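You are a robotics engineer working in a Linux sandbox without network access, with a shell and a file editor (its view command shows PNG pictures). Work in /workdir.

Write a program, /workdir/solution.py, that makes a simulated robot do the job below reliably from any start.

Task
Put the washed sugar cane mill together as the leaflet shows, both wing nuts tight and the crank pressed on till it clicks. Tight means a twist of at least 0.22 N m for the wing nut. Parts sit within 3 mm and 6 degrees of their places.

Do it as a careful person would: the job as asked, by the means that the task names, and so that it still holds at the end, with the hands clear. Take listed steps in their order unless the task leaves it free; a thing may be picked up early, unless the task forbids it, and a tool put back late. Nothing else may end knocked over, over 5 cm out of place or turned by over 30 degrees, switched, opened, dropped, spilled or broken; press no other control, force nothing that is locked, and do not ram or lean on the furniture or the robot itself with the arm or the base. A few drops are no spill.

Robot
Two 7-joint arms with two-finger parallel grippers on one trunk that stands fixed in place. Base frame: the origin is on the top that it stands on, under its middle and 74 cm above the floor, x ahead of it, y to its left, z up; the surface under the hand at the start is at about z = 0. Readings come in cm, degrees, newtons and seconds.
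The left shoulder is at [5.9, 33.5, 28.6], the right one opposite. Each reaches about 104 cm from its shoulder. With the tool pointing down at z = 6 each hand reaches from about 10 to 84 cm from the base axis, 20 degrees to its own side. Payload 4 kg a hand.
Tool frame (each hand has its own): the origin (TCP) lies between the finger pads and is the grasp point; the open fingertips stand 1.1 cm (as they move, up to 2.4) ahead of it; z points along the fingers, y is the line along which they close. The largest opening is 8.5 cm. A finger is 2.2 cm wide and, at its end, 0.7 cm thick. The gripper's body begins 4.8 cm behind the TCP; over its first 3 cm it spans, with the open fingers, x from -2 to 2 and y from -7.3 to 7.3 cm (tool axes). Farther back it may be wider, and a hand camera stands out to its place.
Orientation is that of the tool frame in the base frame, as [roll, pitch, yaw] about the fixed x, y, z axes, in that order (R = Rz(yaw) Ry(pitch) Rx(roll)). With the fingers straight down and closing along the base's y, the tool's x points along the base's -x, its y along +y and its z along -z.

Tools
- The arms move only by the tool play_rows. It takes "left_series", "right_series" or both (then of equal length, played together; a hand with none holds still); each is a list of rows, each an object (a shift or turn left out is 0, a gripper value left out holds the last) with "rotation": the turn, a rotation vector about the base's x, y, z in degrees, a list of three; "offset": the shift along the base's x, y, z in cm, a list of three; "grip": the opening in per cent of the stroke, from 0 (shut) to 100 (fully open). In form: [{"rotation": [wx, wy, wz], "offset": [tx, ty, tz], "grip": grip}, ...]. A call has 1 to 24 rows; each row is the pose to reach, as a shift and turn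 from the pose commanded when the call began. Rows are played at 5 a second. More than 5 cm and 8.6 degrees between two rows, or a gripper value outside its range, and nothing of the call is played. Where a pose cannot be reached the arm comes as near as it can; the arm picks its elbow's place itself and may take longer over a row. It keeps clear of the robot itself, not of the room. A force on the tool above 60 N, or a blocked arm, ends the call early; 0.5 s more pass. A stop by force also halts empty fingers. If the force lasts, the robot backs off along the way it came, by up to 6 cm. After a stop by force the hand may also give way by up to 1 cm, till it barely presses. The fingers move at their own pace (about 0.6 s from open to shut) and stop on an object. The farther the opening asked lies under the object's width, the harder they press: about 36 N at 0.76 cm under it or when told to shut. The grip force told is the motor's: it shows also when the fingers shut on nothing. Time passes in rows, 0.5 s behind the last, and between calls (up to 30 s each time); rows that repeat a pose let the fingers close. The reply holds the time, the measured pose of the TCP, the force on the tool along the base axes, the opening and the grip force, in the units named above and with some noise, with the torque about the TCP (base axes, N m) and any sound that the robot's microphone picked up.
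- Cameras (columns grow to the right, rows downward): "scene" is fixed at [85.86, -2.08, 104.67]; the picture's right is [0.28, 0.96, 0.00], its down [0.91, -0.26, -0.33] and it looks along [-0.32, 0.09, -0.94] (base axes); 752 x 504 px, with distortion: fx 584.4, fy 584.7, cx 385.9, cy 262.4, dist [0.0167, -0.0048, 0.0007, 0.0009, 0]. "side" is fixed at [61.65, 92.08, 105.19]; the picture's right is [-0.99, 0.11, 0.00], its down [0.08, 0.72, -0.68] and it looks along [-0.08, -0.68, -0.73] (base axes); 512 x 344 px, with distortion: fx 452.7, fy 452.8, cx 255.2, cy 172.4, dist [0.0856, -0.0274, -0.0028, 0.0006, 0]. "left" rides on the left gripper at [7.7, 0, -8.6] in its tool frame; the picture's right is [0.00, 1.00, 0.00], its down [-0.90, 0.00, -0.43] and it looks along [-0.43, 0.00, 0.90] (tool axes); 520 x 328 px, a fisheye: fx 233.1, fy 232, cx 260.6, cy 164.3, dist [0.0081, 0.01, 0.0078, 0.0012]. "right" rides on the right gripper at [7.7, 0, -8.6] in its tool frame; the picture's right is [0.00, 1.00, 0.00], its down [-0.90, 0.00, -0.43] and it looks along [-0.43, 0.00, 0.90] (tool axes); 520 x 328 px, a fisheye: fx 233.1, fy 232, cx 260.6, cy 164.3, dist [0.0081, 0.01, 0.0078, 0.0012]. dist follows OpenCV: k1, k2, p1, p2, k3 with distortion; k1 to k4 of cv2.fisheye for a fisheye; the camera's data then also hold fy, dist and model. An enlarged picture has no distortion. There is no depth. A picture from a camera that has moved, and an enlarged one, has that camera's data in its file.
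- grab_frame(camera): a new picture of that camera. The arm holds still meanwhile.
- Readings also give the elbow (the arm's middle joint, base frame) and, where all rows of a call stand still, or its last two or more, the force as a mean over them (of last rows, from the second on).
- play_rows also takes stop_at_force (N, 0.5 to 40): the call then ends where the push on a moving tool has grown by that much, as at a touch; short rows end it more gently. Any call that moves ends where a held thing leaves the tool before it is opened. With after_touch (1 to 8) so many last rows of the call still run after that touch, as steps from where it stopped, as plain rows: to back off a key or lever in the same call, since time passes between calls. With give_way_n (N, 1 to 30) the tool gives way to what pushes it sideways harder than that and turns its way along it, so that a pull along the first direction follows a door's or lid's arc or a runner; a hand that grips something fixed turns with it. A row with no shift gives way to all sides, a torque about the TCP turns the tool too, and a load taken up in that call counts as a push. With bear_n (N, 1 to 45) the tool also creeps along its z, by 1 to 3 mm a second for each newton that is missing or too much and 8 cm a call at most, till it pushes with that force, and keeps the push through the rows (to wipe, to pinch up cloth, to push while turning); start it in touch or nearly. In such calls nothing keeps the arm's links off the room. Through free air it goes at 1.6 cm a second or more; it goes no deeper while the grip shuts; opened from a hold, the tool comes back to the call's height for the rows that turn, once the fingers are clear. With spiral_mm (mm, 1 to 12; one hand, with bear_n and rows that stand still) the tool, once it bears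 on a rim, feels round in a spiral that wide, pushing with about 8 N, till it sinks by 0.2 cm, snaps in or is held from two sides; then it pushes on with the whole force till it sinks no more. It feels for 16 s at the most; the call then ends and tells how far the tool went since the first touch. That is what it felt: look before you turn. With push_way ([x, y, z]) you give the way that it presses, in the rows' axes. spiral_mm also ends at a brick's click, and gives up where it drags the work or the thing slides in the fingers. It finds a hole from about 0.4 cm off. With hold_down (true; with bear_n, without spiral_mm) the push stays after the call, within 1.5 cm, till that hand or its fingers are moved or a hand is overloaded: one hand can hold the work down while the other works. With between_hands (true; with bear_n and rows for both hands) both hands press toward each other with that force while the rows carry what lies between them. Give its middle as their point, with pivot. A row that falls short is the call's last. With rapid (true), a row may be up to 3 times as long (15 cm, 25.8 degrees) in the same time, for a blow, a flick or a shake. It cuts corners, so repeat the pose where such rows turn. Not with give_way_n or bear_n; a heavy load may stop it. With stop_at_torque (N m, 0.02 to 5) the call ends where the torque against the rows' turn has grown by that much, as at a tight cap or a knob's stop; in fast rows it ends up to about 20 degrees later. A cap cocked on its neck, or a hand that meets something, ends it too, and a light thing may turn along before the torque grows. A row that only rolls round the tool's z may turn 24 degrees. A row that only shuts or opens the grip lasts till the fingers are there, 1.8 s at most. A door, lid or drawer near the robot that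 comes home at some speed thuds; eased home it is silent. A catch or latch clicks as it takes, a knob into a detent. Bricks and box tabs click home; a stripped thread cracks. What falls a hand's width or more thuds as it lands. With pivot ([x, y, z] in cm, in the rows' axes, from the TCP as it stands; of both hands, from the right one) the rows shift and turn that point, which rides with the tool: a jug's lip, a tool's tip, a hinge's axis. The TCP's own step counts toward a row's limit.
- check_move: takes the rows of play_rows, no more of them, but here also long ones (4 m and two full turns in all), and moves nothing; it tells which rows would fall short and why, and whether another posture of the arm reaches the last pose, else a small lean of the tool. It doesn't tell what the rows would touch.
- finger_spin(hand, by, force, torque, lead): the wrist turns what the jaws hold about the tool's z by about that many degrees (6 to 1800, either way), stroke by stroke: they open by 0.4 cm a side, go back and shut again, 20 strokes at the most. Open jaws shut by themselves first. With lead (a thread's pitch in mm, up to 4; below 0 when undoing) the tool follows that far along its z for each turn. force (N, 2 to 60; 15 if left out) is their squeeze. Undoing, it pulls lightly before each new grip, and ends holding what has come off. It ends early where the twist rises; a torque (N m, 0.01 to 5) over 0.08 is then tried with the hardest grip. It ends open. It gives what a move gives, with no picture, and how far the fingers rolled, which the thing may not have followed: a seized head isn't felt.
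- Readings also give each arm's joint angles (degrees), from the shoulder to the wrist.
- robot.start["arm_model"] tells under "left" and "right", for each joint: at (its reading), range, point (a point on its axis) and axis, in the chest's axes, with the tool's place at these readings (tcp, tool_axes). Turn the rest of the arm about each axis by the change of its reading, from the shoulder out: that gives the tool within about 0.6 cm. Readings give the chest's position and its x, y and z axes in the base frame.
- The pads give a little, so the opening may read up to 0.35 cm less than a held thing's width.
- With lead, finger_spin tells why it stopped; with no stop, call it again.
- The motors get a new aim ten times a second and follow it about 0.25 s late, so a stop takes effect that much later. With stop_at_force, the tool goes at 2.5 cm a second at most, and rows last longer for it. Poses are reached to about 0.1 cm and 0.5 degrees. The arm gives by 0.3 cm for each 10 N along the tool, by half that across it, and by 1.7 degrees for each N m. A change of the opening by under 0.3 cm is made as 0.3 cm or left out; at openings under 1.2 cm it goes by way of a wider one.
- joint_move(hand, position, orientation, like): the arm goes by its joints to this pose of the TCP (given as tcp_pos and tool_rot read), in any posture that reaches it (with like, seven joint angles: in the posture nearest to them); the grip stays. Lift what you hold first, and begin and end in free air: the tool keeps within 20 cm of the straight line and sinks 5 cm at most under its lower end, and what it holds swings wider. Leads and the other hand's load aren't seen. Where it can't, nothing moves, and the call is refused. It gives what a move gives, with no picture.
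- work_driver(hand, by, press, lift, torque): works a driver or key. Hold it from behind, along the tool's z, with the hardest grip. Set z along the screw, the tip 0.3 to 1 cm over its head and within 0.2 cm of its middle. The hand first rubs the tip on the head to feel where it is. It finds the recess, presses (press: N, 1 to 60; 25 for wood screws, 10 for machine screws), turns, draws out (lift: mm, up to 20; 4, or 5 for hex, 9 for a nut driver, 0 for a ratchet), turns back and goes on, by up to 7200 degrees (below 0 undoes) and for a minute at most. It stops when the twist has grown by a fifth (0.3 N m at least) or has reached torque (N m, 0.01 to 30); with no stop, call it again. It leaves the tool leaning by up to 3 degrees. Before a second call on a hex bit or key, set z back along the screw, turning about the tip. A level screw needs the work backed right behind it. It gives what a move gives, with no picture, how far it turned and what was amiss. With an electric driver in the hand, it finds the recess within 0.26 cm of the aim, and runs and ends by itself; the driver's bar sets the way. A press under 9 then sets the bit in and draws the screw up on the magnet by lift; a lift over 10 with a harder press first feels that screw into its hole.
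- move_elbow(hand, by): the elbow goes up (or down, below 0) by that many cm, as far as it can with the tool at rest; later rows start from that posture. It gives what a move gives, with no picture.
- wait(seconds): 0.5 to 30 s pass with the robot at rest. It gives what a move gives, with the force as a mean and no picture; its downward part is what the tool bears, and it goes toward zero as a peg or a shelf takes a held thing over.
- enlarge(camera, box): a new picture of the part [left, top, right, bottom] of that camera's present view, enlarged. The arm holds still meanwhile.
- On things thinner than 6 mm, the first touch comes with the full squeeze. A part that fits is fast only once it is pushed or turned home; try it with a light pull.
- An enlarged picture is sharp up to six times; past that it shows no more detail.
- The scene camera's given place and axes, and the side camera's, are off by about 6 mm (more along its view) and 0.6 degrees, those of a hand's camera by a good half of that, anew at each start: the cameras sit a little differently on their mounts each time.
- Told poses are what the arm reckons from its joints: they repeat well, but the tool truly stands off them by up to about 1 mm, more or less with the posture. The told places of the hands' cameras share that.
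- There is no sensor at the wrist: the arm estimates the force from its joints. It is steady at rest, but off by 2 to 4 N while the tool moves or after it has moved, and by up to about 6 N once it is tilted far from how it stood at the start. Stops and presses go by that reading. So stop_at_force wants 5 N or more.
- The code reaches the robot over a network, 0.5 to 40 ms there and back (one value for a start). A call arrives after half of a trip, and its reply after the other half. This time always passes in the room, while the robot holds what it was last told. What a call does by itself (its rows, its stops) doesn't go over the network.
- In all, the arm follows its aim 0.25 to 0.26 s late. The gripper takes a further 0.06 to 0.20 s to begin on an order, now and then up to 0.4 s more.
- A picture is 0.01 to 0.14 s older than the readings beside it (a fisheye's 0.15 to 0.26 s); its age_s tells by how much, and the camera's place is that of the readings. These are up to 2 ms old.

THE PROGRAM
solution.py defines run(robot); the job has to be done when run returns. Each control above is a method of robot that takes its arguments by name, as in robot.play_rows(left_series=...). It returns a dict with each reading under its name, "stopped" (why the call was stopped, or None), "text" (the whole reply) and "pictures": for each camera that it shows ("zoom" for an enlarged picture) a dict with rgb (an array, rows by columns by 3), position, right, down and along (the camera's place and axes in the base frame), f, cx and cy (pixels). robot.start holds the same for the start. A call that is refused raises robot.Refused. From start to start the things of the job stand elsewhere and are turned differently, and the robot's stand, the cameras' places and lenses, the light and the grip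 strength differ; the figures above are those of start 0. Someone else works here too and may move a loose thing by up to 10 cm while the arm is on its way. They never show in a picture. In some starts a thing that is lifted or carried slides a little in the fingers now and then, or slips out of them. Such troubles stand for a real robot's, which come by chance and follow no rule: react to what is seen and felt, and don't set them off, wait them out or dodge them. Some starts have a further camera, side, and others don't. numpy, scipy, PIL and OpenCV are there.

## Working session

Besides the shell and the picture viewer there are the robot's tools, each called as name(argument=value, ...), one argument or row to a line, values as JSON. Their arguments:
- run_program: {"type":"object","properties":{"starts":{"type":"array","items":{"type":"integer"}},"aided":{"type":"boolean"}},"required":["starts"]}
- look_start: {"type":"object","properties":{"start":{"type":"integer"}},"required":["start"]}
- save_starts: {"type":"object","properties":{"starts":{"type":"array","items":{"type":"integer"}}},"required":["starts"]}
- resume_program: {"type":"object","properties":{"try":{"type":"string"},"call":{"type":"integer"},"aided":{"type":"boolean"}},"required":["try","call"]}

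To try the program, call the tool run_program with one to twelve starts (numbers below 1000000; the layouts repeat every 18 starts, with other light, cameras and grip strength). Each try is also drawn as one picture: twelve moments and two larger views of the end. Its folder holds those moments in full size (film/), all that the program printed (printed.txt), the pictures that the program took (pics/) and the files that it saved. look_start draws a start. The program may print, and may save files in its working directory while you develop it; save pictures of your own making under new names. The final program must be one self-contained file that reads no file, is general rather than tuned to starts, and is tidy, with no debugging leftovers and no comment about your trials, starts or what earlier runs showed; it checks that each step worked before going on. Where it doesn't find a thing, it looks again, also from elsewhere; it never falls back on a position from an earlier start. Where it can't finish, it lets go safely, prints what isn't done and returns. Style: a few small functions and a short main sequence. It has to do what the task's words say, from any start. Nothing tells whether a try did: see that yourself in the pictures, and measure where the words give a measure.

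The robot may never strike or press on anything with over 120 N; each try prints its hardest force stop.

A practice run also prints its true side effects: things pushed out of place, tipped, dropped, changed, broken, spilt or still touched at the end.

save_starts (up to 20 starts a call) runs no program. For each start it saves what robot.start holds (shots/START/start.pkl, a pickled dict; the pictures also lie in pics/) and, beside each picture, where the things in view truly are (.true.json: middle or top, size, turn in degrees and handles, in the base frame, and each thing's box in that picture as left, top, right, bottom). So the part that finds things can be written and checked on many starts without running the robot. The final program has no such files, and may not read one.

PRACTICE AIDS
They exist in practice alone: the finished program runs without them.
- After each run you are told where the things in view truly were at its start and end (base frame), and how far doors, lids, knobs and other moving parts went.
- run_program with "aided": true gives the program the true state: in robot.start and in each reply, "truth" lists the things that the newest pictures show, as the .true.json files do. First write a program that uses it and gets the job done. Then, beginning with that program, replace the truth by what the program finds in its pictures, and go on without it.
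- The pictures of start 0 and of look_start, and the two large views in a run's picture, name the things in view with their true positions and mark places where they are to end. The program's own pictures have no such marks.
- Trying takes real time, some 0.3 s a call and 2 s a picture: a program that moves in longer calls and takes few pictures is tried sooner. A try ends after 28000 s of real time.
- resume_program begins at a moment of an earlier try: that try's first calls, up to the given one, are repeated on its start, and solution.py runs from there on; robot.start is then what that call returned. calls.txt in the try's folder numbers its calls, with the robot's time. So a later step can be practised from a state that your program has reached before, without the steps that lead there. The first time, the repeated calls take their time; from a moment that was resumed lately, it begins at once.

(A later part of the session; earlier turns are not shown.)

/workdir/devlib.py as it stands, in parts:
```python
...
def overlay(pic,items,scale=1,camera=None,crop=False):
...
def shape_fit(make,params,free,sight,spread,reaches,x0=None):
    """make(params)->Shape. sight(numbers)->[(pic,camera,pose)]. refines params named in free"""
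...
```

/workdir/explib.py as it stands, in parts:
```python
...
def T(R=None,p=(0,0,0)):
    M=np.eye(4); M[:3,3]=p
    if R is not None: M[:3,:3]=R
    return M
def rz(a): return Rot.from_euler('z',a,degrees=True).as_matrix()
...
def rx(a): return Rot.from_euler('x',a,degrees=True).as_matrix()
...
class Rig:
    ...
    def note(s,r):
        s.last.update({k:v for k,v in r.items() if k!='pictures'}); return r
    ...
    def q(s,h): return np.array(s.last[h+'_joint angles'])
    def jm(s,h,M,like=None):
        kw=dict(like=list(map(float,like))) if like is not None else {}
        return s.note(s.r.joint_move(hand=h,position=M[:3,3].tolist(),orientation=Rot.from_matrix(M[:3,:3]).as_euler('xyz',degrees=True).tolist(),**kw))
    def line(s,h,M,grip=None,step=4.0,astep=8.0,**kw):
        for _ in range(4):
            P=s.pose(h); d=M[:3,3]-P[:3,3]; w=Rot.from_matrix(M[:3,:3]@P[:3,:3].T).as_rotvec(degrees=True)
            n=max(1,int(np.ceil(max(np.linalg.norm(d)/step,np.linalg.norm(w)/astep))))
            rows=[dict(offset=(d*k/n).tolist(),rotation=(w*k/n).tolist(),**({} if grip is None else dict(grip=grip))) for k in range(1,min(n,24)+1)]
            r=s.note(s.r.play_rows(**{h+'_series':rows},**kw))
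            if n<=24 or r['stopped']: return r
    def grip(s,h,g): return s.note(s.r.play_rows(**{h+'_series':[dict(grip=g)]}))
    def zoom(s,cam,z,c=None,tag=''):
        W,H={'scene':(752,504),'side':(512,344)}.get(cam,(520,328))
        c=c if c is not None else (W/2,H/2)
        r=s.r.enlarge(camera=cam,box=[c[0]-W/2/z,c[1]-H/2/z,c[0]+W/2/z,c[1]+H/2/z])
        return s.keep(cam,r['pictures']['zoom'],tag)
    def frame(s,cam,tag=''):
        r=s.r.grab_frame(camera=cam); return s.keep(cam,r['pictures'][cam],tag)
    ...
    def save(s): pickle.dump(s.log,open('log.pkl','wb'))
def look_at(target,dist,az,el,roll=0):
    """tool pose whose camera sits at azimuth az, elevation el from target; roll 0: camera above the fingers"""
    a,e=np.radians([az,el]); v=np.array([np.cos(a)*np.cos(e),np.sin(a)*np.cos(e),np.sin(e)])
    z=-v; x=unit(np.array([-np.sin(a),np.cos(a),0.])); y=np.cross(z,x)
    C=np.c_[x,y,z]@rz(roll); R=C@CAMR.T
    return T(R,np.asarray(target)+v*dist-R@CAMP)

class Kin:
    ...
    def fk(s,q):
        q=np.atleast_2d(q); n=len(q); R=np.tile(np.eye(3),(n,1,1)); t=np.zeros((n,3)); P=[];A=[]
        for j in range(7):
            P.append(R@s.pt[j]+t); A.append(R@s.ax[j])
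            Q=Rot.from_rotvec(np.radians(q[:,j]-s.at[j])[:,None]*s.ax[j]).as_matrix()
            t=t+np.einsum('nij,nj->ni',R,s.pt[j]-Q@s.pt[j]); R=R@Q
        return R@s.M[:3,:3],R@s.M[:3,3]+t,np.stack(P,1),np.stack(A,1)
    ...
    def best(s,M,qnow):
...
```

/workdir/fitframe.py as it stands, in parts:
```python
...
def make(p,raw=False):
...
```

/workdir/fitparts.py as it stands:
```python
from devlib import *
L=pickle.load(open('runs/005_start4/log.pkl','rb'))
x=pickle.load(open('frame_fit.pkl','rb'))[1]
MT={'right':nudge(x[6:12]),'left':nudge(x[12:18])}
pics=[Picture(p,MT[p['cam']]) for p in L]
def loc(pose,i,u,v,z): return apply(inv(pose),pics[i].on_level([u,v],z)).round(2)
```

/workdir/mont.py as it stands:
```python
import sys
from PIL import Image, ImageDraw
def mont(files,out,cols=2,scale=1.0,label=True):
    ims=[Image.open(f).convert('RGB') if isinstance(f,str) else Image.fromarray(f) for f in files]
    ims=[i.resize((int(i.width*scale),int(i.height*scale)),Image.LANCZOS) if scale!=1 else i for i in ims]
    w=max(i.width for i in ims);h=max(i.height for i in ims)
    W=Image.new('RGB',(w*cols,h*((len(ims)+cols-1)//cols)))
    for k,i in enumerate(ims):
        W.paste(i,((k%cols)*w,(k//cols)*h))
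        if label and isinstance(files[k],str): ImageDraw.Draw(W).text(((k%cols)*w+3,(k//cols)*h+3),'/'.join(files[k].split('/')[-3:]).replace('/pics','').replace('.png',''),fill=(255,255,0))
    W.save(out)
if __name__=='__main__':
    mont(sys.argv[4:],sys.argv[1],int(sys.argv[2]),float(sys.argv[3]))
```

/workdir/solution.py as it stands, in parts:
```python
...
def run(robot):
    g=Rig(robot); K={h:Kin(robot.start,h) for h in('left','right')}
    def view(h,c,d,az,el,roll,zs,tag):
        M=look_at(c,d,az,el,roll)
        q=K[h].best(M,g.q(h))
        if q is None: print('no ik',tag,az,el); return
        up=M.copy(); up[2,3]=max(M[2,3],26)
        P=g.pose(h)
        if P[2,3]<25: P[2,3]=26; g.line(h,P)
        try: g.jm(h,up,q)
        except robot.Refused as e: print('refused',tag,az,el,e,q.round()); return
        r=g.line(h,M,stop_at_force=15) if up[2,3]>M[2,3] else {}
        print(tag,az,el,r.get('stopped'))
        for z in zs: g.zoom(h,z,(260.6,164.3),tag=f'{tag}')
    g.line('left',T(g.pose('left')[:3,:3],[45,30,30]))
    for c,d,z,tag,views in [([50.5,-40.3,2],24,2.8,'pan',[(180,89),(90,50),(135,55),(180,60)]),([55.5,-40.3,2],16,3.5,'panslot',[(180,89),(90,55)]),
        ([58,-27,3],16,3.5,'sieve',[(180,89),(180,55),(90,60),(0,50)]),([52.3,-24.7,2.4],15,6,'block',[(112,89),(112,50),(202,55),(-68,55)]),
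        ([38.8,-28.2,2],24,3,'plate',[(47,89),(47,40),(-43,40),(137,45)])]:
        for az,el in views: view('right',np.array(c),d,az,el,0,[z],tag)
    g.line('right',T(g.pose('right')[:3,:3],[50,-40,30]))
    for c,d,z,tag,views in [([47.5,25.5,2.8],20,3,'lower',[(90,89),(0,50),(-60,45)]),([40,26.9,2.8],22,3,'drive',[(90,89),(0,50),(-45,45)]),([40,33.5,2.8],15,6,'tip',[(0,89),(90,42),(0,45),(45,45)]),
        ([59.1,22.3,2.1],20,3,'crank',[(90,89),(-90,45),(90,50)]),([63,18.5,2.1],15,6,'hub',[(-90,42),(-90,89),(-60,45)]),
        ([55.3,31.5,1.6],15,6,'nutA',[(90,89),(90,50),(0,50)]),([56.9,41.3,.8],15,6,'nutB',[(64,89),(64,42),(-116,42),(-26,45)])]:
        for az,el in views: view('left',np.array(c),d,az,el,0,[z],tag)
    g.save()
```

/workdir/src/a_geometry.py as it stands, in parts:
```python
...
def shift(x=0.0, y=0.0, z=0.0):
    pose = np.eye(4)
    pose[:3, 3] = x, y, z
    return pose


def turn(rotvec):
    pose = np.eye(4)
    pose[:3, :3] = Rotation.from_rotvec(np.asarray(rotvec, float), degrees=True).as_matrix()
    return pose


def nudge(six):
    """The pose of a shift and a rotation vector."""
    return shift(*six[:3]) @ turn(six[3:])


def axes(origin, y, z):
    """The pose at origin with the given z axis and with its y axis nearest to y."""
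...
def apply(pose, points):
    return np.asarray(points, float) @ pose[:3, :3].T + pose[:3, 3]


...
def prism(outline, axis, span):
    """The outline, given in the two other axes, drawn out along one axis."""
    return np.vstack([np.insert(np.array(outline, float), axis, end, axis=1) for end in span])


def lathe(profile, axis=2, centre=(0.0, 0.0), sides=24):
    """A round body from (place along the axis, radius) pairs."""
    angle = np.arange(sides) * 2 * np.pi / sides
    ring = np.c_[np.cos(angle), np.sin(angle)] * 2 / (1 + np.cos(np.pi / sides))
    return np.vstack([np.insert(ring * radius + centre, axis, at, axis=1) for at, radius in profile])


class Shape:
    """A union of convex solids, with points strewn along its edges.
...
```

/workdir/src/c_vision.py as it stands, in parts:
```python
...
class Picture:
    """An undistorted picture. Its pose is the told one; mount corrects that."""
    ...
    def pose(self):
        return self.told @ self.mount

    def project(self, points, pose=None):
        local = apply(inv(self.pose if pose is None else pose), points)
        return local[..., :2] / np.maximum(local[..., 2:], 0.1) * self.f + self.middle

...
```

```bash
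cd /workdir; cat > /tmp/f3.py <<'E'
import sys; sys.path.insert(0,'/workdir')
from fitparts import *
def run(name,make,P,free,idx,pose0,sp=(.2,.2,.1,1,1,1),reaches=(12,8,6,4,3,3,2,2)):
    def sight(x): return [(pics[i],shift(*x[6+3*k:9+3*k])@pics[i].pose,pose0@nudge(x[:6])) for k,i in enumerate(idx)]
    spread=list(sp)+[.03]*3*len(idx)
    P,x=shape_fit(make,P,[],sight,spread,reaches[:3])
    P,x=shape_fit(make,P,free,sight,spread,reaches[3:],x); print(name,x[:6].round(2))
    S=make(P); return [overlay(p,[(S,pose)],2,cam,True) for p,cam,pose in sight(x)]
def rr(a,b,r,n=6): return [(sx*(a-r)+r*np.cos(t),sy*(b-r)+r*np.sin(t)) for k,(sx,sy) in enumerate([(1,1),(-1,1),(-1,-1),(1,-1)]) for t in np.linspace(k*np.pi/2,(k+1)*np.pi/2,n)]
def pan(p,raw=False):
    p=type('P',(),p)
    sharp=[np.vstack([prism(rr(p.a,p.b,p.r),2,(p.h,p.k)),prism(rr(p.a-p.d,p.b-p.d,p.r-.3),2,(0,))])]
    sharp+=[box((s*p.xi,s*4.0),(p.y+t*p.g,p.y+t*(p.g+p.t)),(2,2.21)) for s in(-1,1) for t in(-1,1)]
    return sharp if raw else Shape(sharp,spacing=.1)
def block(p,raw=False):
    p=type('P',(),p); sharp=[]
    ys=np.linspace(-1,1,7)*p.c; zs=1.6-p.d*(1-np.linspace(-1,1,7)**2)
    for k in range(6): sharp.append(prism([(ys[k],zs[k]),(ys[k+1],zs[k+1]),(ys[k+1],-zs[k+1]),(ys[k],-zs[k])],0,(-p.a,p.a)))
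    for s in(-1,1):
        sharp.append(box((-p.a,p.a),(s*p.c,s*p.w),(-p.h,p.h)))
        sharp.append(box((-p.t,p.t),(s*.7,s*p.r),(-p.rh,p.rh)))
    return sharp if raw else Shape(sharp,spacing=.05)
def roller(p,raw=False):
    p=type('P',(),p)
    s=[lathe([(-p.b,p.R),(p.b,p.R)],0,sides=32),lathe([(-p.e,p.r-p.c),(-p.e+p.c,p.r),(p.f,p.r)],0)]
    if p.tip>p.f+.5: s.append(lathe([(p.f-.1,p.tr),(p.tip-p.tc,p.tr),(p.tip,p.tr-p.td)],0))
    return s if raw else Shape([],s,spacing=.1)
def crank(p,raw=False):
    p=type('P',(),p)
    s=[lathe([(0,p.R-.1),(.1,p.R),(p.h-.1,p.R),(p.h,p.R-.1)],0,sides=32),box((p.a0,p.a1),(-p.aw,p.aw),(-p.al,0),.25),
       lathe([(p.g0,p.gr-.55),(p.g0+.2,p.gr-.25),(p.g0+.55,p.gr),(p.g1-.55,p.gr),(p.g1-.2,p.gr-.2),(p.g1,p.gr-.55)],0,(0,-p.gl),32)]
    return s if raw else Shape([],s,spacing=.1)
def nut(p,raw=False):
    p=type('P',(),p)
    w=[(.55,p.z0-.05),(p.x1,p.z1),(p.x2,p.z2),(p.x3,p.z3),(p.x4,p.z4),(p.x5,p.z5),(p.x6,p.z6),(p.x7,p.z7),(p.x8,1.2)]
    s=[lathe([(0,p.R),(p.h,p.R2)],2,sides=32)]+[prism([(k*x,z) for x,z in w],1,(-p.t,p.t)) for k in(-1,1)]
    return s if raw else Shape(s,spacing=.04)
o=[]
o+=run('pan',pan,dict(a=4.1,b=7.5,r=.85,h=2.2,k=.4,d=.35,xi=3.35,y=-3.5,g=.22,t=.26),['a','b','r','k','d','xi','y','g','t'],[0,1,2,3,4,11],shift(50.5,-40.3,.8)@turn(Z*90))[2:5:2]
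o+=run('block',block,dict(c=.62,d=.3,a=.9,w=.77,h=1.6,t=.27,r=1.2,rh=1.6),['c','d','a','w','h','t','r','rh'],[8,11],shift(52.5,-31.1,2.4)@turn(Z*112),reaches=(20,12,8,6,4,3,3,2))[:1]
o+=run('lower',roller,dict(b=4,R=1.95,e=6.3,r=.74,c=.05,f=6.3,tip=0),['b','R','e','r'],[12,13],shift(47.5,25.5,2.8)@turn(Z*89))[:1]
o+=run('drive',roller,dict(b=4,R=1.95,e=6.3,r=.74,c=.05,f=7.4,tip=9.1,tr=.6,tc=.18,td=.12),['b','R','e','r','f','tip','tr','tc','td'],[13,14,15],shift(40,25.5,2.8)@turn(Z*90))[1:3]
o+=run('crank',crank,dict(R=1.3,h=2.35,a0=1.25,a1=2.15,aw=.9,al=8.4,g0=2.15,g1=8.6,gr=1.3,gl=7.5),['R','h','a0','a1','aw','al','g0','g1','gr','gl'],[16,17,18],axes([62.8,17.95,2.1],Z*-1,X)@np.eye(4))[:2]
o+=run('nut',nut,dict(R=.74,R2=.72,h=1.2,t=.18,z0=.3,x1=1.11,z1=.43,x2=1.79,z2=1.44,x3=1.8,z3=1.62,x4=1.73,z4=2.05,x5=1.62,z5=2.17,x6=1.43,z6=2.2,x7=.95,z7=2.08,x8=.55),['R','R2','h','t','z0','x1','z1','x2','z2','x3','x4','z4','x5','z5','z6','x7','z7','x8'],[19,20],axes(np.array([55.3,31.5,1.6])-1.1*np.array([np.cos(np.radians(-177)),np.sin(np.radians(-177)),0]),Z,[np.cos(np.radians(-177)),np.sin(np.radians(-177)),0]),sp=(.2,.2,.2,3,3,3),reaches=(20,12,8,5,4,3,3,2))
o=[cv2.resize(i,None,fx=min(1,600/max(i.shape)),fy=min(1,600/max(i.shape)),interpolation=cv2.INTER_AREA) for i in o]
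mont(o,'/tmp/a.png',4)
E
python3 /tmp/f3.py
```

```text
inlier 0.85 median 0.34 {}
inlier 0.9 median 0.23 {'a': (4.138, 0.006), 'b': (7.552, 0.009), 'r': (0.832, 0.015), 'k': (0.398, 0.012), 'd': (0.35, 0.1), 'xi': (3.38, 0.011), 'y': (-3.519, 0.007), 'g': (0.205, 0.006), 't': (0.295, 0.009)}
pan [-0.07 -0.01  0.1   0.01  0.13  0.06]
inlier 0.57 median 0.87 {}
inlier 0.74 median 0.48 {'c': (0.606, 0.005), 'd': (0.263, 0.017), 'a': (0.909, 0.006), 'w': (0.802, 0.005), 'h': (1.603, 0.017), 't': (0.289, 0.007), 'r': (1.188, 0.005), 'rh': (1.602, 0.015)}
block [-0.11 -0.04  0.12  0.32  0.88  0.15]
inlier 0.54 median 0.87 {}
inlier 0.81 median 0.34 {'b': (4.023, 0.011), 'R': (1.91, 0.011), 'e': (6.306, 0.028), 'r': (0.746, 0.007)}
lower [-0.06 -0.08 -0.02  0.03 -0.05  0.91]
inlier 0.51 median 0.98 {}
inlier 0.78 median 0.28 {'b': (4.062, 0.012), 'R': (1.976, 0.006), 'e': (6.351, 0.026), 'r': (0.734, 0.004), 'f': (7.365, 0.026), 'tip': (9.049, 0.025), 'tr': (0.603, 0.011), 'tc': (0.156, 0.1), 'td': (-0.006, 0.017)}
drive [ 0.03  0.    0.1  -0.09  0.43  0.05]
inlier 0.73 median 0.23 {}
inlier 0.86 median 0.06 {'R': (1.244, 0.029), 'h': (2.345, 0.07), 'a0': (1.25, 0.099), 'a1': (2.192, 0.05), 'aw': (0.927, 0.094), 'al': (8.447, 0.086), 'g0': (2.197, 0.085), 'g1': (8.6, 0.1), 'gr': (1.233, 0.067), 'gl': (7.487, 0.059)}
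crank [ 0.03 -0.11  0.01  0.08  0.04 -0.39]
inlier 0.36 median 1.38 {}
inlier 0.9 median 0.22 {'R': (0.762, 0.006), 'R2': (0.761, 0.008), 'h': (1.233, 0.006), 't': (0.174, 0.003), 'z0': (0.274, 0.015), 'x1': (1.11, 0.01), 'z1': (0.421, 0.011), 'x2': (1.787, 0.013), 'z2': (1.401, 0.019), 'x3': (1.801, 0.01), 'x4': (1.738, 0.013), 'z4': (2.019, 0.025), 'x5': (1.611, 0.024), 'z5': (2.179, 0.02), 'z6': (2.242, 0.011), 'x7': (0.936, 0.009), 'z7': (2.131, 0.013), 'x8': (0.501, 0.005)}
nut [ 0.02 -0.01 -0.07 -0.01 -0.04 -0.12]
```

View /tmp/a.png

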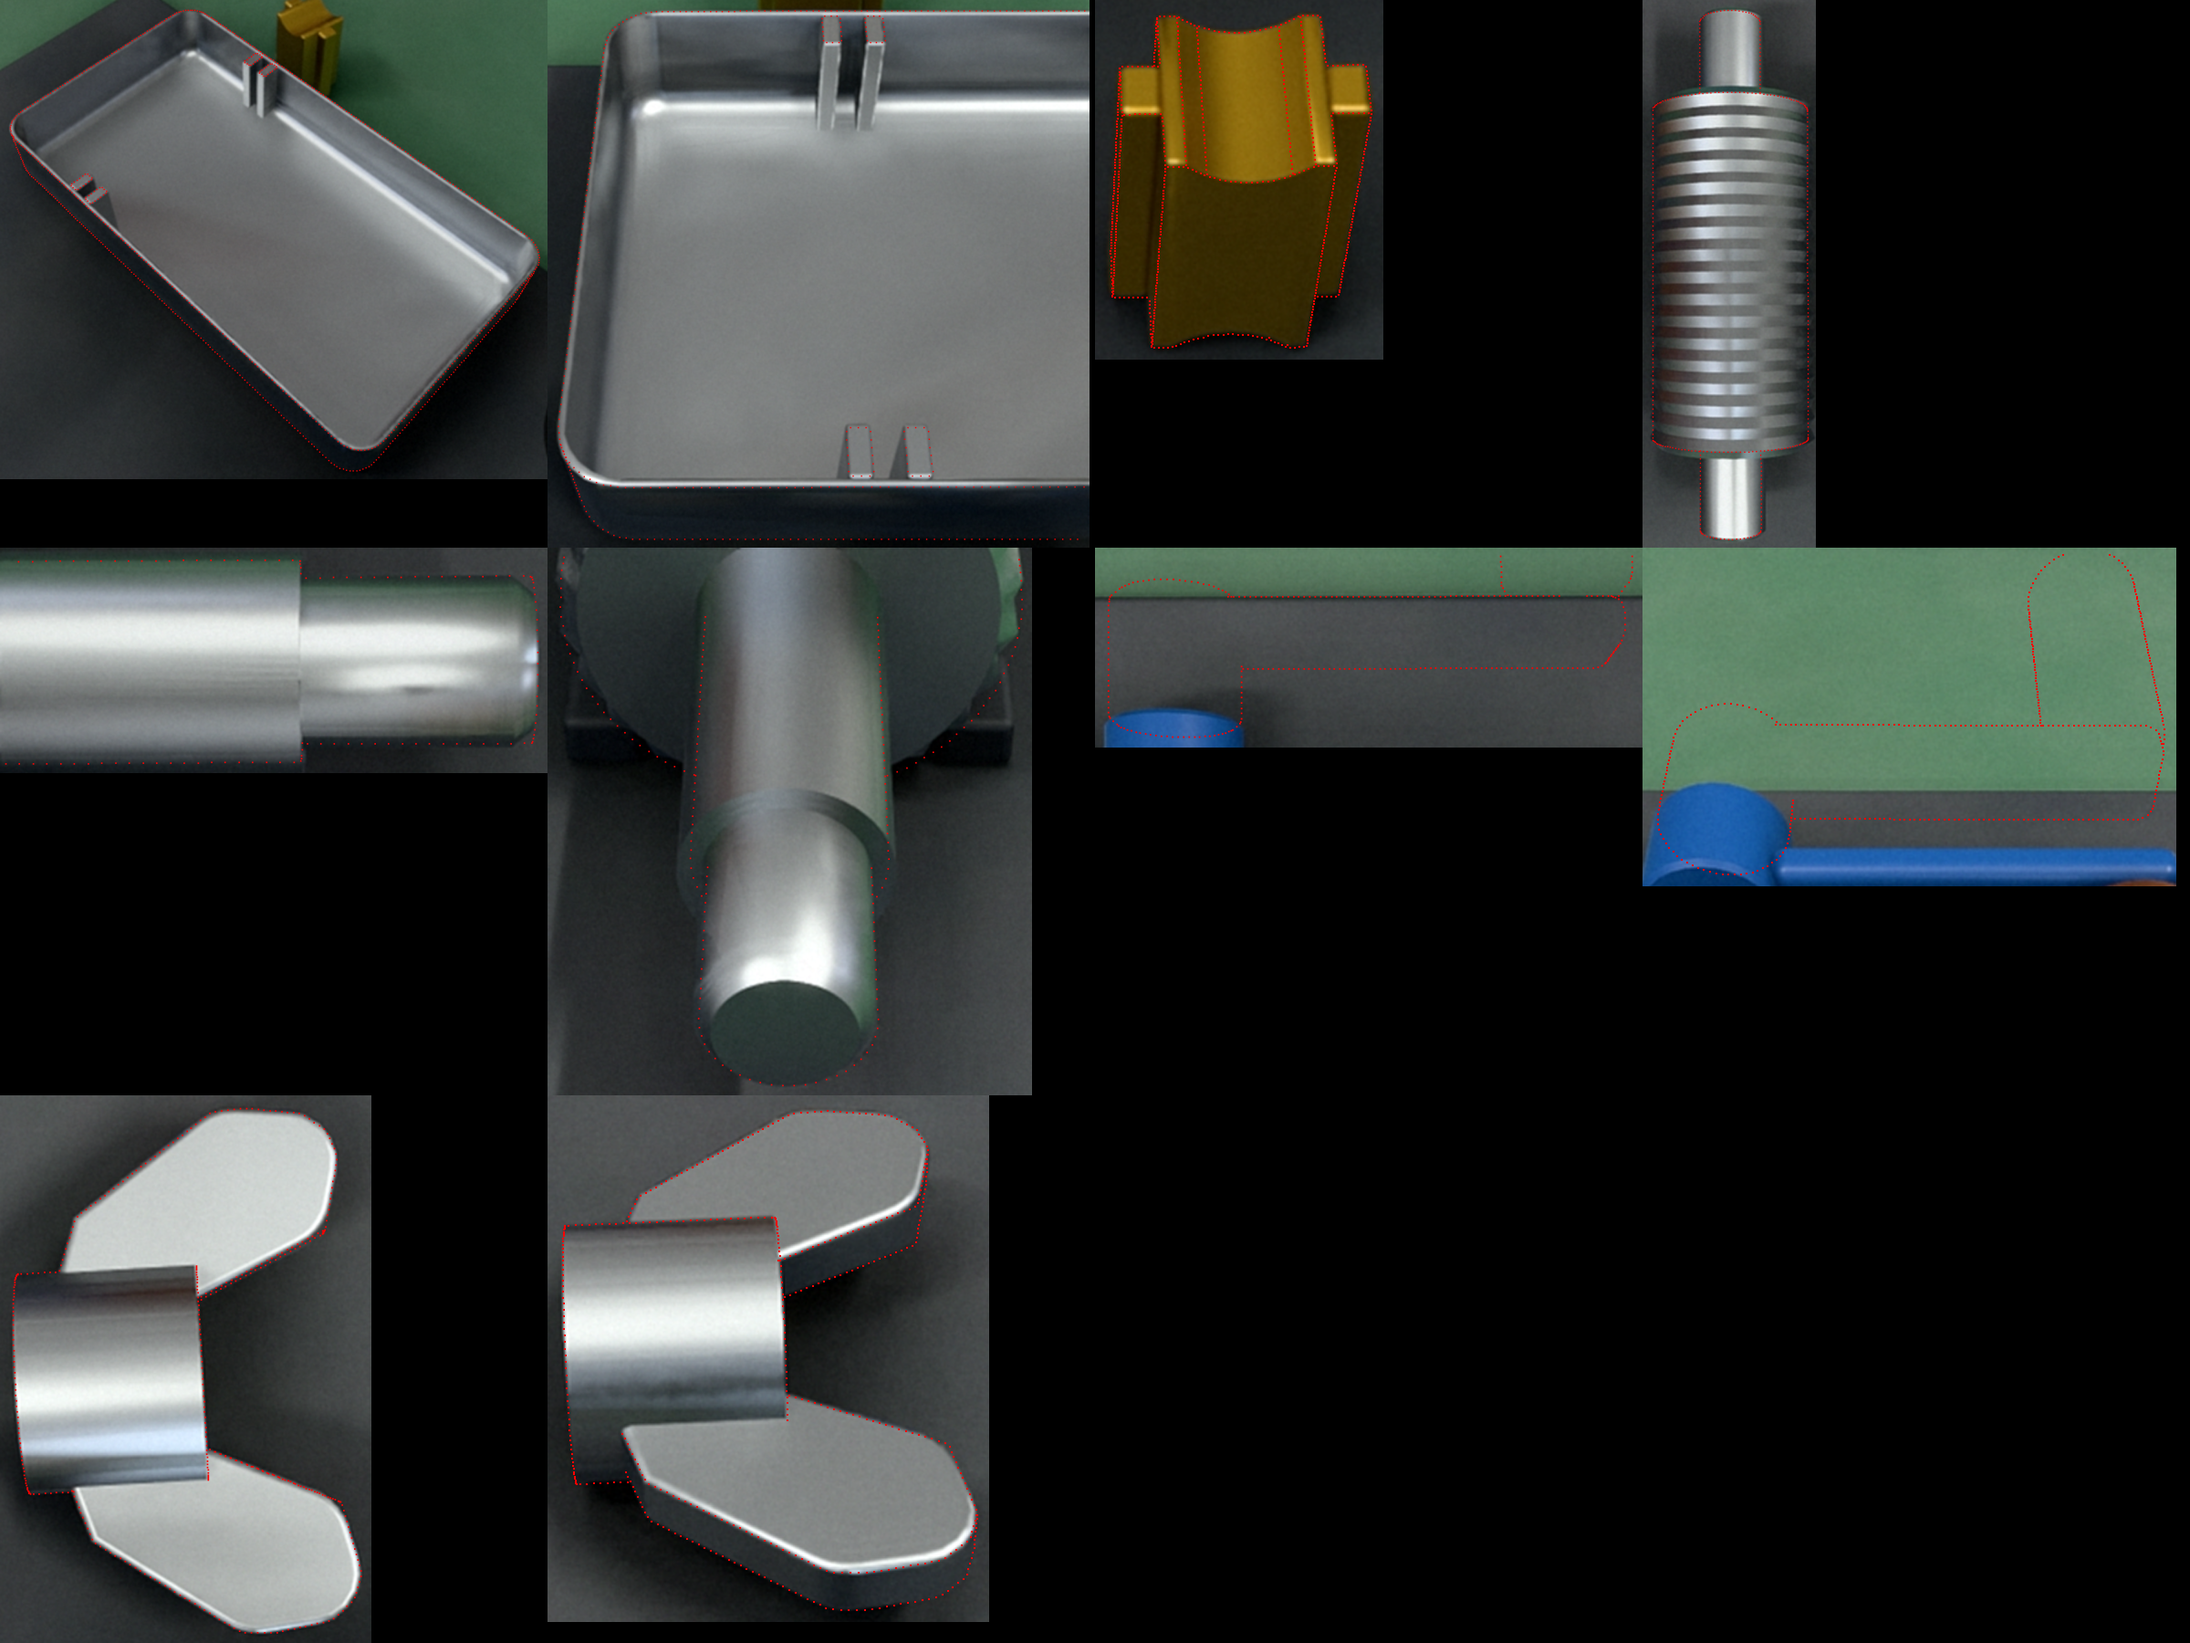

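```bash
cd /workdir; python3 - <<'E'
s=open('solution.py').read()
i=s.index("    g.line('left',T(")
s=s[:i]+'''    g.line('left',T(g.pose('left')[:3,:3],[45,35,35]))
    g.line('right',T(g.pose('right')[:3,:3],[50,-10,25]))
    c=np.array([50,-10,34.])
    M=look_at(c,34,90,12,0); g.jm('left',M,K['left'].best(M,g.q('left')))
    g.zoom('left',2.6,(260.6,164.3),'side')
    for a in (45,90,180,270):
        g.line('right',T(rz(a)@rx(180)@rz(180),[50,-10,25]))
        g.zoom('left',2.6,(260.6,164.3),'turn%d'%a)
        if a==90:
            for w in (100,60,30,0):
                r=g.grip('right',w); g.grip('right',w); print(w,g.last['right_gripper_width'],g.last['right_gripper_force'])
                g.zoom('left',4.5,(260.6,185),'w%d'%w); g.zoom('right',2,(260.6,200),'own%d'%w)
            g.grip('right',100)
    g.zoom('left',2,(260.6,200),'ownleft')
    g.line('right',T(g.pose('right')[:3,:3],[30,-55,35]))
    g.frame('scene')
    g.save()
'''
open('solution.py','w').write(s)
E
```

```text
(no output)
```

run_program(
  starts=[4],
  aided=true,
)

```text
start 4: the program crashed; ended at 4 s after 3 calls; force stops 0; side effects: none; picture: runs/006_start4/film.png
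truly, at the start (base frame, cm): blue mill frame middle [52.2, -6.7, 7.6], turned 102.0 degrees; juice pan middle [50.5, -40.3, 1.9], turned 90.0 degrees; sieve plate middle [58.0, -27.0, 2.9], turned 90.0 degrees; grooved lower roller middle [47.5, 25.5, 2.8], turned 179.0 degrees; fluted drive roller middle [40.0, 26.9, 2.8], turned -180.0 degrees; brass bearing block middle [54.3, -46.8, 1.6], turned 79.0 degrees; brass bearing block middle [52.3, -24.7, 2.4], turned 112.0 degrees; blue top plate middle [38.8, -28.2, 1.6], turned 137.0 degrees; wing nut middle [55.3, 31.5, 1.6], turned -87.0 degrees; wing nut middle [56.9, 41.3, 0.8], turned 154.0 degrees; mill crank middle [59.1, 22.3, 2.1], turned 180.0 degrees; long dark parts board middle [51.0, 26.5, 0.8], turned 90.0 degrees; wide dark parts board middle [50.5, -32.5, 0.9], turned 90.0 degrees; cane mill leaflet middle [19.2, -6.0, 13.3], turned 91.0 degrees
truly, at the end (base frame, cm): blue mill frame middle [52.2, -6.7, 7.6], turned 102.0 degrees; juice pan middle [50.5, -40.3, 1.9], turned 90.0 degrees; sieve plate middle [58.0, -27.0, 2.9], turned 90.0 degrees; grooved lower roller middle [47.5, 25.5, 2.8], turned 179.0 degrees; fluted drive roller middle [40.0, 26.9, 2.8], turned -180.0 degrees; brass bearing block middle [54.3, -46.8, 1.6], turned 79.0 degrees; brass bearing block middle [52.3, -24.7, 2.4], turned 112.0 degrees; blue top plate middle [38.8, -28.2, 1.6], turned 137.0 degrees; wing nut middle [55.3, 31.5, 1.6], turned -87.0 degrees; wing nut middle [56.9, 41.3, 0.8], turned 154.0 degrees; mill crank middle [59.1, 22.3, 2.1], turned 180.0 degrees; wide dark parts board middle [50.5, -32.5, 0.9], turned 90.0 degrees; cane mill leaflet middle [19.2, -6.0, 13.3], turned 91.0 degrees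; long dark parts board middle [51.0, 26.5, 0.8], turned 90.0 degrees
Traceback (most recent call last):
  File "solution.py", line 20, in run
    M=look_at(c,34,90,12,0); g.jm('left',M,K['left'].best(M,g.q('left')))
                             ~~~~^^^^^^^^^^^^^^^^^^^^^^^^^^^^^^^^^^^^^^^^
  File "/workdir/explib.py", line 21, in jm
    return s.note(s.r.joint_move(hand=h,position=M[:3,3].tolist(),orientation=Rot.from_matrix(M[:3,:3]).as_euler('xyz',degrees=True).tolist(),**kw))
                  ~~~~~~~~~~~~~~^^^^^^^^^^^^^^^^^^^^^^^^^^^^^^^^^^^^^^^^^^^^^^^^^^^^^^^^^^^^^^^^^^^^^^^^^^^^^^^^^^^^^^^^^^^^^^^^^^^^^^^^^^^^^^^^^^^
Refused: it found no way there; nothing moved
```

```bash
cd /workdir; cat >> explib.py <<'E'

def follow(g,K,h,M,q1):
    q0=g.q(h); n=int(np.abs(q1-q0).max()/4)+2
    R,p,_,_=K.fk(q0+np.linspace(0,1,n+1)[1:,None]*(q1-q0))
    poses=[T(a,b) for a,b in zip(R,p)]
    for i in range(0,n,24):
        P=g.pose(h)
        r=g.note(g.r.play_rows(**{h+'_series':[dict(offset=(m[:3,3]-P[:3,3]).tolist(),rotation=Rot.from_matrix(m[:3,:3]@P[:3,:3].T).as_rotvec(degrees=True).tolist()) for m in poses[i:i+24]]},rapid=True))
    print('follow',q0,q1.round(),g.q(h),r['stopped'])
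    return g.line(h,M)
E
sed -i "s/g.jm('left',M,K\['left'\].best(M,g.q('left')))/follow(g,K['left'],'left',M,K['left'].best(M,g.q('left')))/" solution.py
```

```text
(no output)
```

run_program(
  starts=[4],
  aided=true,
)

```text
start 4: the program ran to its end; ended at 33 s after 33 calls; force stops 0; side effects: none; picture: runs/007_start4/film.png
truly, at the start (base frame, cm): blue mill frame middle [52.2, -6.7, 7.6], turned 102.0 degrees; juice pan middle [50.5, -40.3, 1.9], turned 90.0 degrees; sieve plate middle [58.0, -27.0, 2.9], turned 90.0 degrees; grooved lower roller middle [47.5, 25.5, 2.8], turned 179.0 degrees; fluted drive roller middle [40.0, 26.9, 2.8], turned -180.0 degrees; brass bearing block middle [54.3, -46.8, 1.6], turned 79.0 degrees; brass bearing block middle [52.3, -24.7, 2.4], turned 112.0 degrees; blue top plate middle [38.8, -28.2, 1.6], turned 137.0 degrees; wing nut middle [55.3, 31.5, 1.6], turned -87.0 degrees; wing nut middle [56.9, 41.3, 0.8], turned 154.0 degrees; mill crank middle [59.1, 22.3, 2.1], turned 180.0 degrees; long dark parts board middle [51.0, 26.5, 0.8], turned 90.0 degrees; wide dark parts board middle [50.5, -32.5, 0.9], turned 90.0 degrees; cane mill leaflet middle [19.2, -6.0, 13.3], turned 91.0 degrees
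truly, at the end (base frame, cm): blue mill frame middle [52.2, -6.7, 7.6], turned 102.0 degrees; juice pan middle [50.5, -40.3, 1.9], turned 90.0 degrees; sieve plate middle [58.0, -27.0, 2.9], turned 90.0 degrees; grooved lower roller middle [47.5, 25.5, 2.8], turned 179.0 degrees; fluted drive roller middle [40.0, 26.9, 2.8], turned -180.0 degrees; brass bearing block middle [54.3, -46.8, 1.6], turned 79.0 degrees; brass bearing block middle [52.3, -24.7, 2.4], turned 112.0 degrees; blue top plate middle [38.8, -28.2, 1.6], turned 137.0 degrees; wing nut middle [55.3, 31.5, 1.6], turned -87.0 degrees; wing nut middle [56.9, 41.3, 0.8], turned 154.0 degrees; mill crank middle [59.1, 22.3, 2.1], turned 180.0 degrees; long dark parts board middle [51.0, 26.5, 0.8], turned 90.0 degrees; cane mill leaflet middle [19.2, -6.0, 13.3], turned 91.0 degrees
follow [-32.2  14.  -37.8  85.5   8.6  83.4 174.3] [-21.  49. -12. 106. -80. 100. 152.] [-37.6  56.5 -38.6 104.8 -70.2  80.7 147.6] None
100 8.5 0.0
60 5.11 0.2
30 2.52 0.1
0 0.0 27.3
```

```bash
cd /workdir; cat > /tmp/f4.py <<'E'
import sys; sys.path.insert(0,'/workdir')
from devlib import *
L=pickle.load(open('runs/007_start4/log.pkl','rb'))
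x=pickle.load(open('frame_fit.pkl','rb'))[1]
x[8]=1.04; x[14]=0.19
MT={'right':nudge(x[6:12]),'left':nudge(x[12:18]),'scene':np.eye(4)}
print([(i,p['tag']) for i,p in enumerate(L)])
def rect(i,plane,ext,s):
    p=Picture(L[i],MT[L[i]['cam']]); Tl=L[i]['poses']['right']
    a=np.arange(ext[0],ext[1],1/s); b=np.arange(ext[2],ext[3],1/s); A,B=np.meshgrid(a,b)
    P=np.stack([A,0*A+plane[1],B],-1) if plane[0]=='y' else np.stack([0*A+plane[1],A,B],-1)
    im=cv2.remap(p.rgb,p.project(apply(Tl,P)).astype(np.float32),None,cv2.INTER_CUBIC)
    im=(255*(im/255.)**.55).astype(np.uint8)
    for k in range(int(ext[0]),int(ext[1])):
        for j in range(int(ext[2]),int(ext[3])):
            u,v=int((k-ext[0])*s),int((j-ext[2])*s); im[max(v-1,0):v+1,max(u-1,0):u+1]=(255,0,0) if k%5 and j%5 else (255,255,0)
        if k%2==0: cv2.putText(im,str(k),(int((k-ext[0])*s)-5,12),0,.4,(0,255,255))
    for j in range(int(ext[2]),int(ext[3]),2): cv2.putText(im,str(j),(2,int((j-ext[2])*s)+4),0,.4,(0,255,255))
    return im
mont([rect(0,('y',0),(-9,13,-20,4),27),rect(2,('x',-2),(-11,11,-20,4),27),rect(12,('x',4),(-11,11,-20,4),27)],'/tmp/a.png',3)
mont([rect(i,('x',-1.3),(-8,8,-9,3),45) for i in (3,5,7,9)],'/tmp/b.png',2)
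E
python3 /tmp/f4.py
```

```text
[(0, 'side'), (1, 'turn45'), (2, 'turn90'), (3, 'w100'), (4, 'own100'), (5, 'w60'), (6, 'own60'), (7, 'w30'), (8, 'own30'), (9, 'w0'), (10, 'own0'), (11, 'turn180'), (12, 'turn270'), (13, 'ownleft'), (14, '')]
```

View /tmp/a.png

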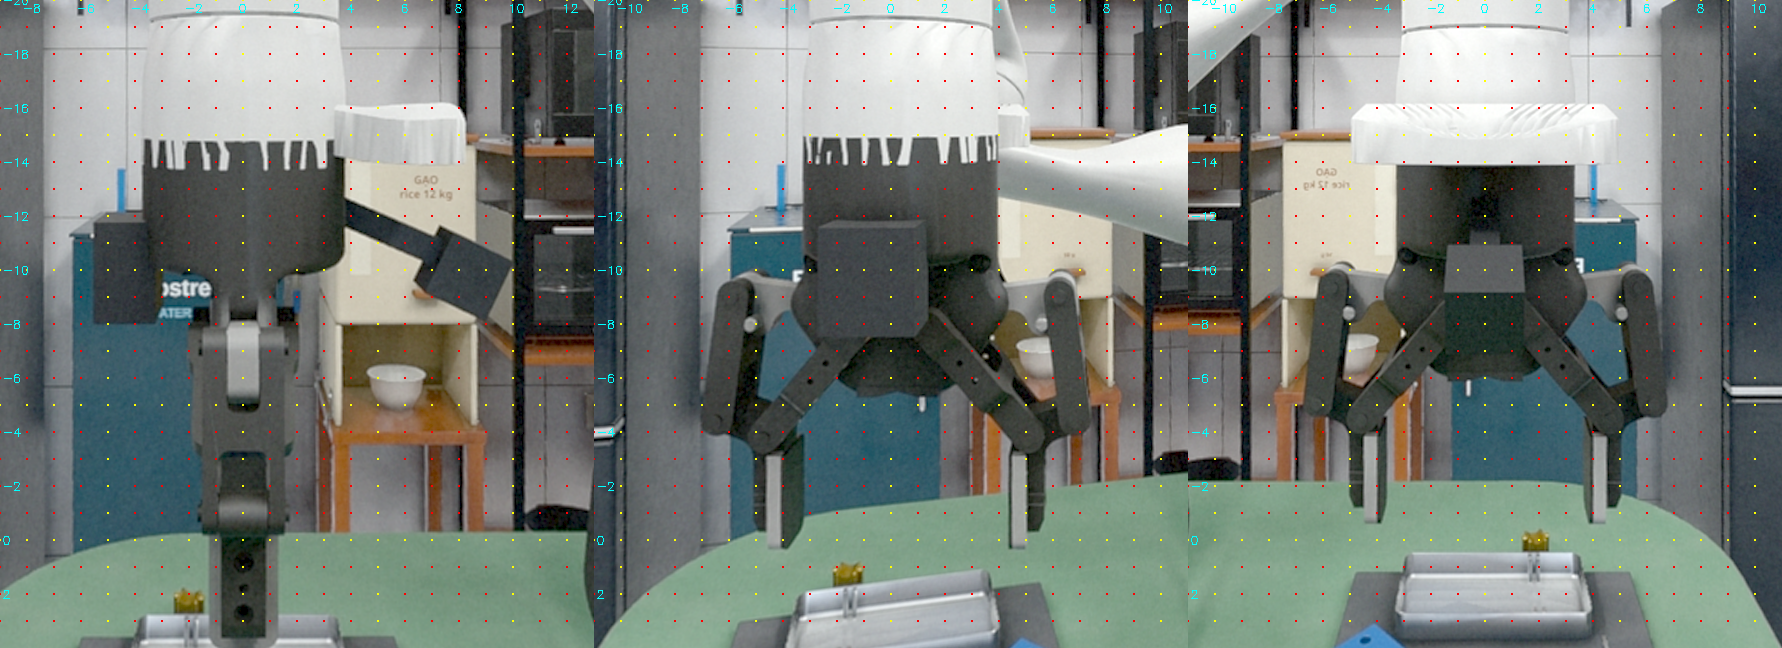

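View /tmp/b.png

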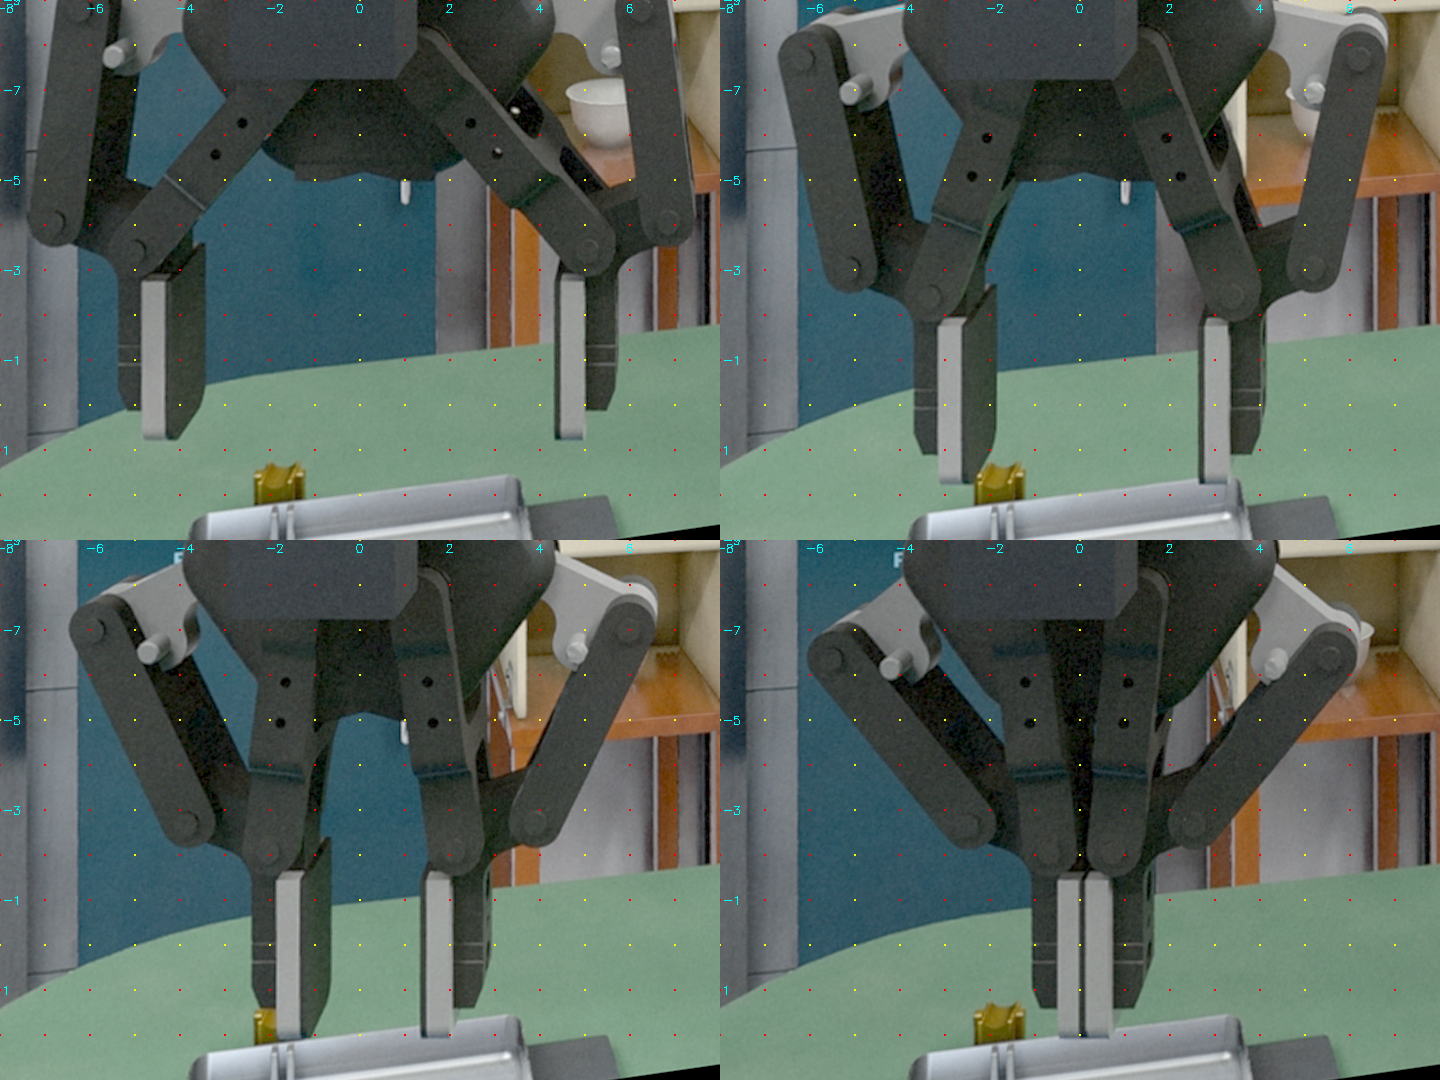

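```bash
cd /workdir; cat > /tmp/f5.py <<'E'
import sys; sys.path.insert(0,'/workdir')
from devlib import *
L=pickle.load(open('runs/007_start4/log.pkl','rb'))
x=pickle.load(open('frame_fit.pkl','rb'))[1]
x[8]=1.04; x[14]=0.19
MT={'right':nudge(x[6:12]),'left':nudge(x[12:18]),'scene':np.eye(4)}
def pads(p,raw=False):
    p=type('P',(),p); s=[]
    for k in(-1,1):
        s.append(box((-p.a,p.a),(k*p.h,k*(p.h+p.th)),(p.t-p.l,p.t)))
    return s if raw else Shape(s,spacing=.1)
o=[]
for i in (4,6,8,10,13):
    c=L[i]['cam']; w=L[i]['width'][c]; pic=Picture(L[i],MT[c]); Tl=L[i]['poses'][c]
    tip=1.1+np.sqrt(5.75**2-(w/2-.57)**2)-4.4
    P=dict(a=1.1,h=w/2,th=.7,t=tip-.2,l=3.75)
    sight=lambda x:[(pic,pic.pose,Tl@nudge(x))]
    P,xx=shape_fit(pads,P,['h','t','l'],sight,[.1,.1,.001,.001,.001,.001],[10,6,4,3,2]); print(c,w,tip,xx[:2].round(2))
    im=overlay(pic,[(pads(P),Tl@nudge(xx))],2); o.append((255*(im[330:930]/255.)**.6).astype(np.uint8))
mont([o[0],o[1],o[3],o[4]],'/tmp/a.png',2,.8)
sys.argv=['']; 
exec(open('/tmp/f3.py').read().split("o=[]")[0])
run('crank',crank,dict(R=1.3,h=2.35,a0=1.25,a1=2.15,aw=.9,al=8.4,g0=2.15,g1=8.6,gr=1.3,gl=7.5),['R','h','a0','a1','aw','al','g0','g1','gr','gl'],[16,17,18],axes([62.8,17.95,2.1],Z,X))
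E
python3 /tmp/f5.py
```

```text
inlier 0.83 median 0.3 {'h': (4.349, 0.019), 't': (1.147, 0.042), 'l': (3.769, 0.028)}
right 8.5 1.1181557238286661 [-0.1  -0.07]
inlier 0.87 median 0.31 {'h': (2.613, 0.015), 't': (2.101, 0.059), 'l': (3.731, 0.04)}
right 5.11 2.0965058139503565 [-0.09 -0.07]
inlier 0.85 median 0.38 {'h': (1.298, 0.009), 't': (2.198, 0.063), 'l': (3.482, 0.036)}
right 2.52 2.4084498771557943 [-0.12 -0.07]
inlier 0.94 median 0.15 {'h': (-0.118, 0.008), 't': (2.088, 0.075), 'l': (3.435, 0.036)}
right 0.0 2.4216780755299396 [-0.05 -0.08]
inlier 0.95 median 0.14 {'h': (4.343, 0.018), 't': (1.224, 0.043), 'l': (3.798, 0.026)}
left 8.5 1.1181557238286661 [-0.09 -0.02]
inlier 0.61 median 0.71 {}
inlier 0.96 median 0.15 {'R': (1.311, 0.005), 'h': (2.231, 0.009), 'a0': (1.206, 0.009), 'a1': (2.023, 0.009), 'aw': (0.879, 0.009), 'al': (8.333, 0.025), 'g0': (2.131, 0.021), 'g1': (8.65, 0.023), 'gr': (1.31, 0.005), 'gl': (7.531, 0.019)}
crank [-0.01  0.06 -0.04  0.09 -0.09  0.11]
```

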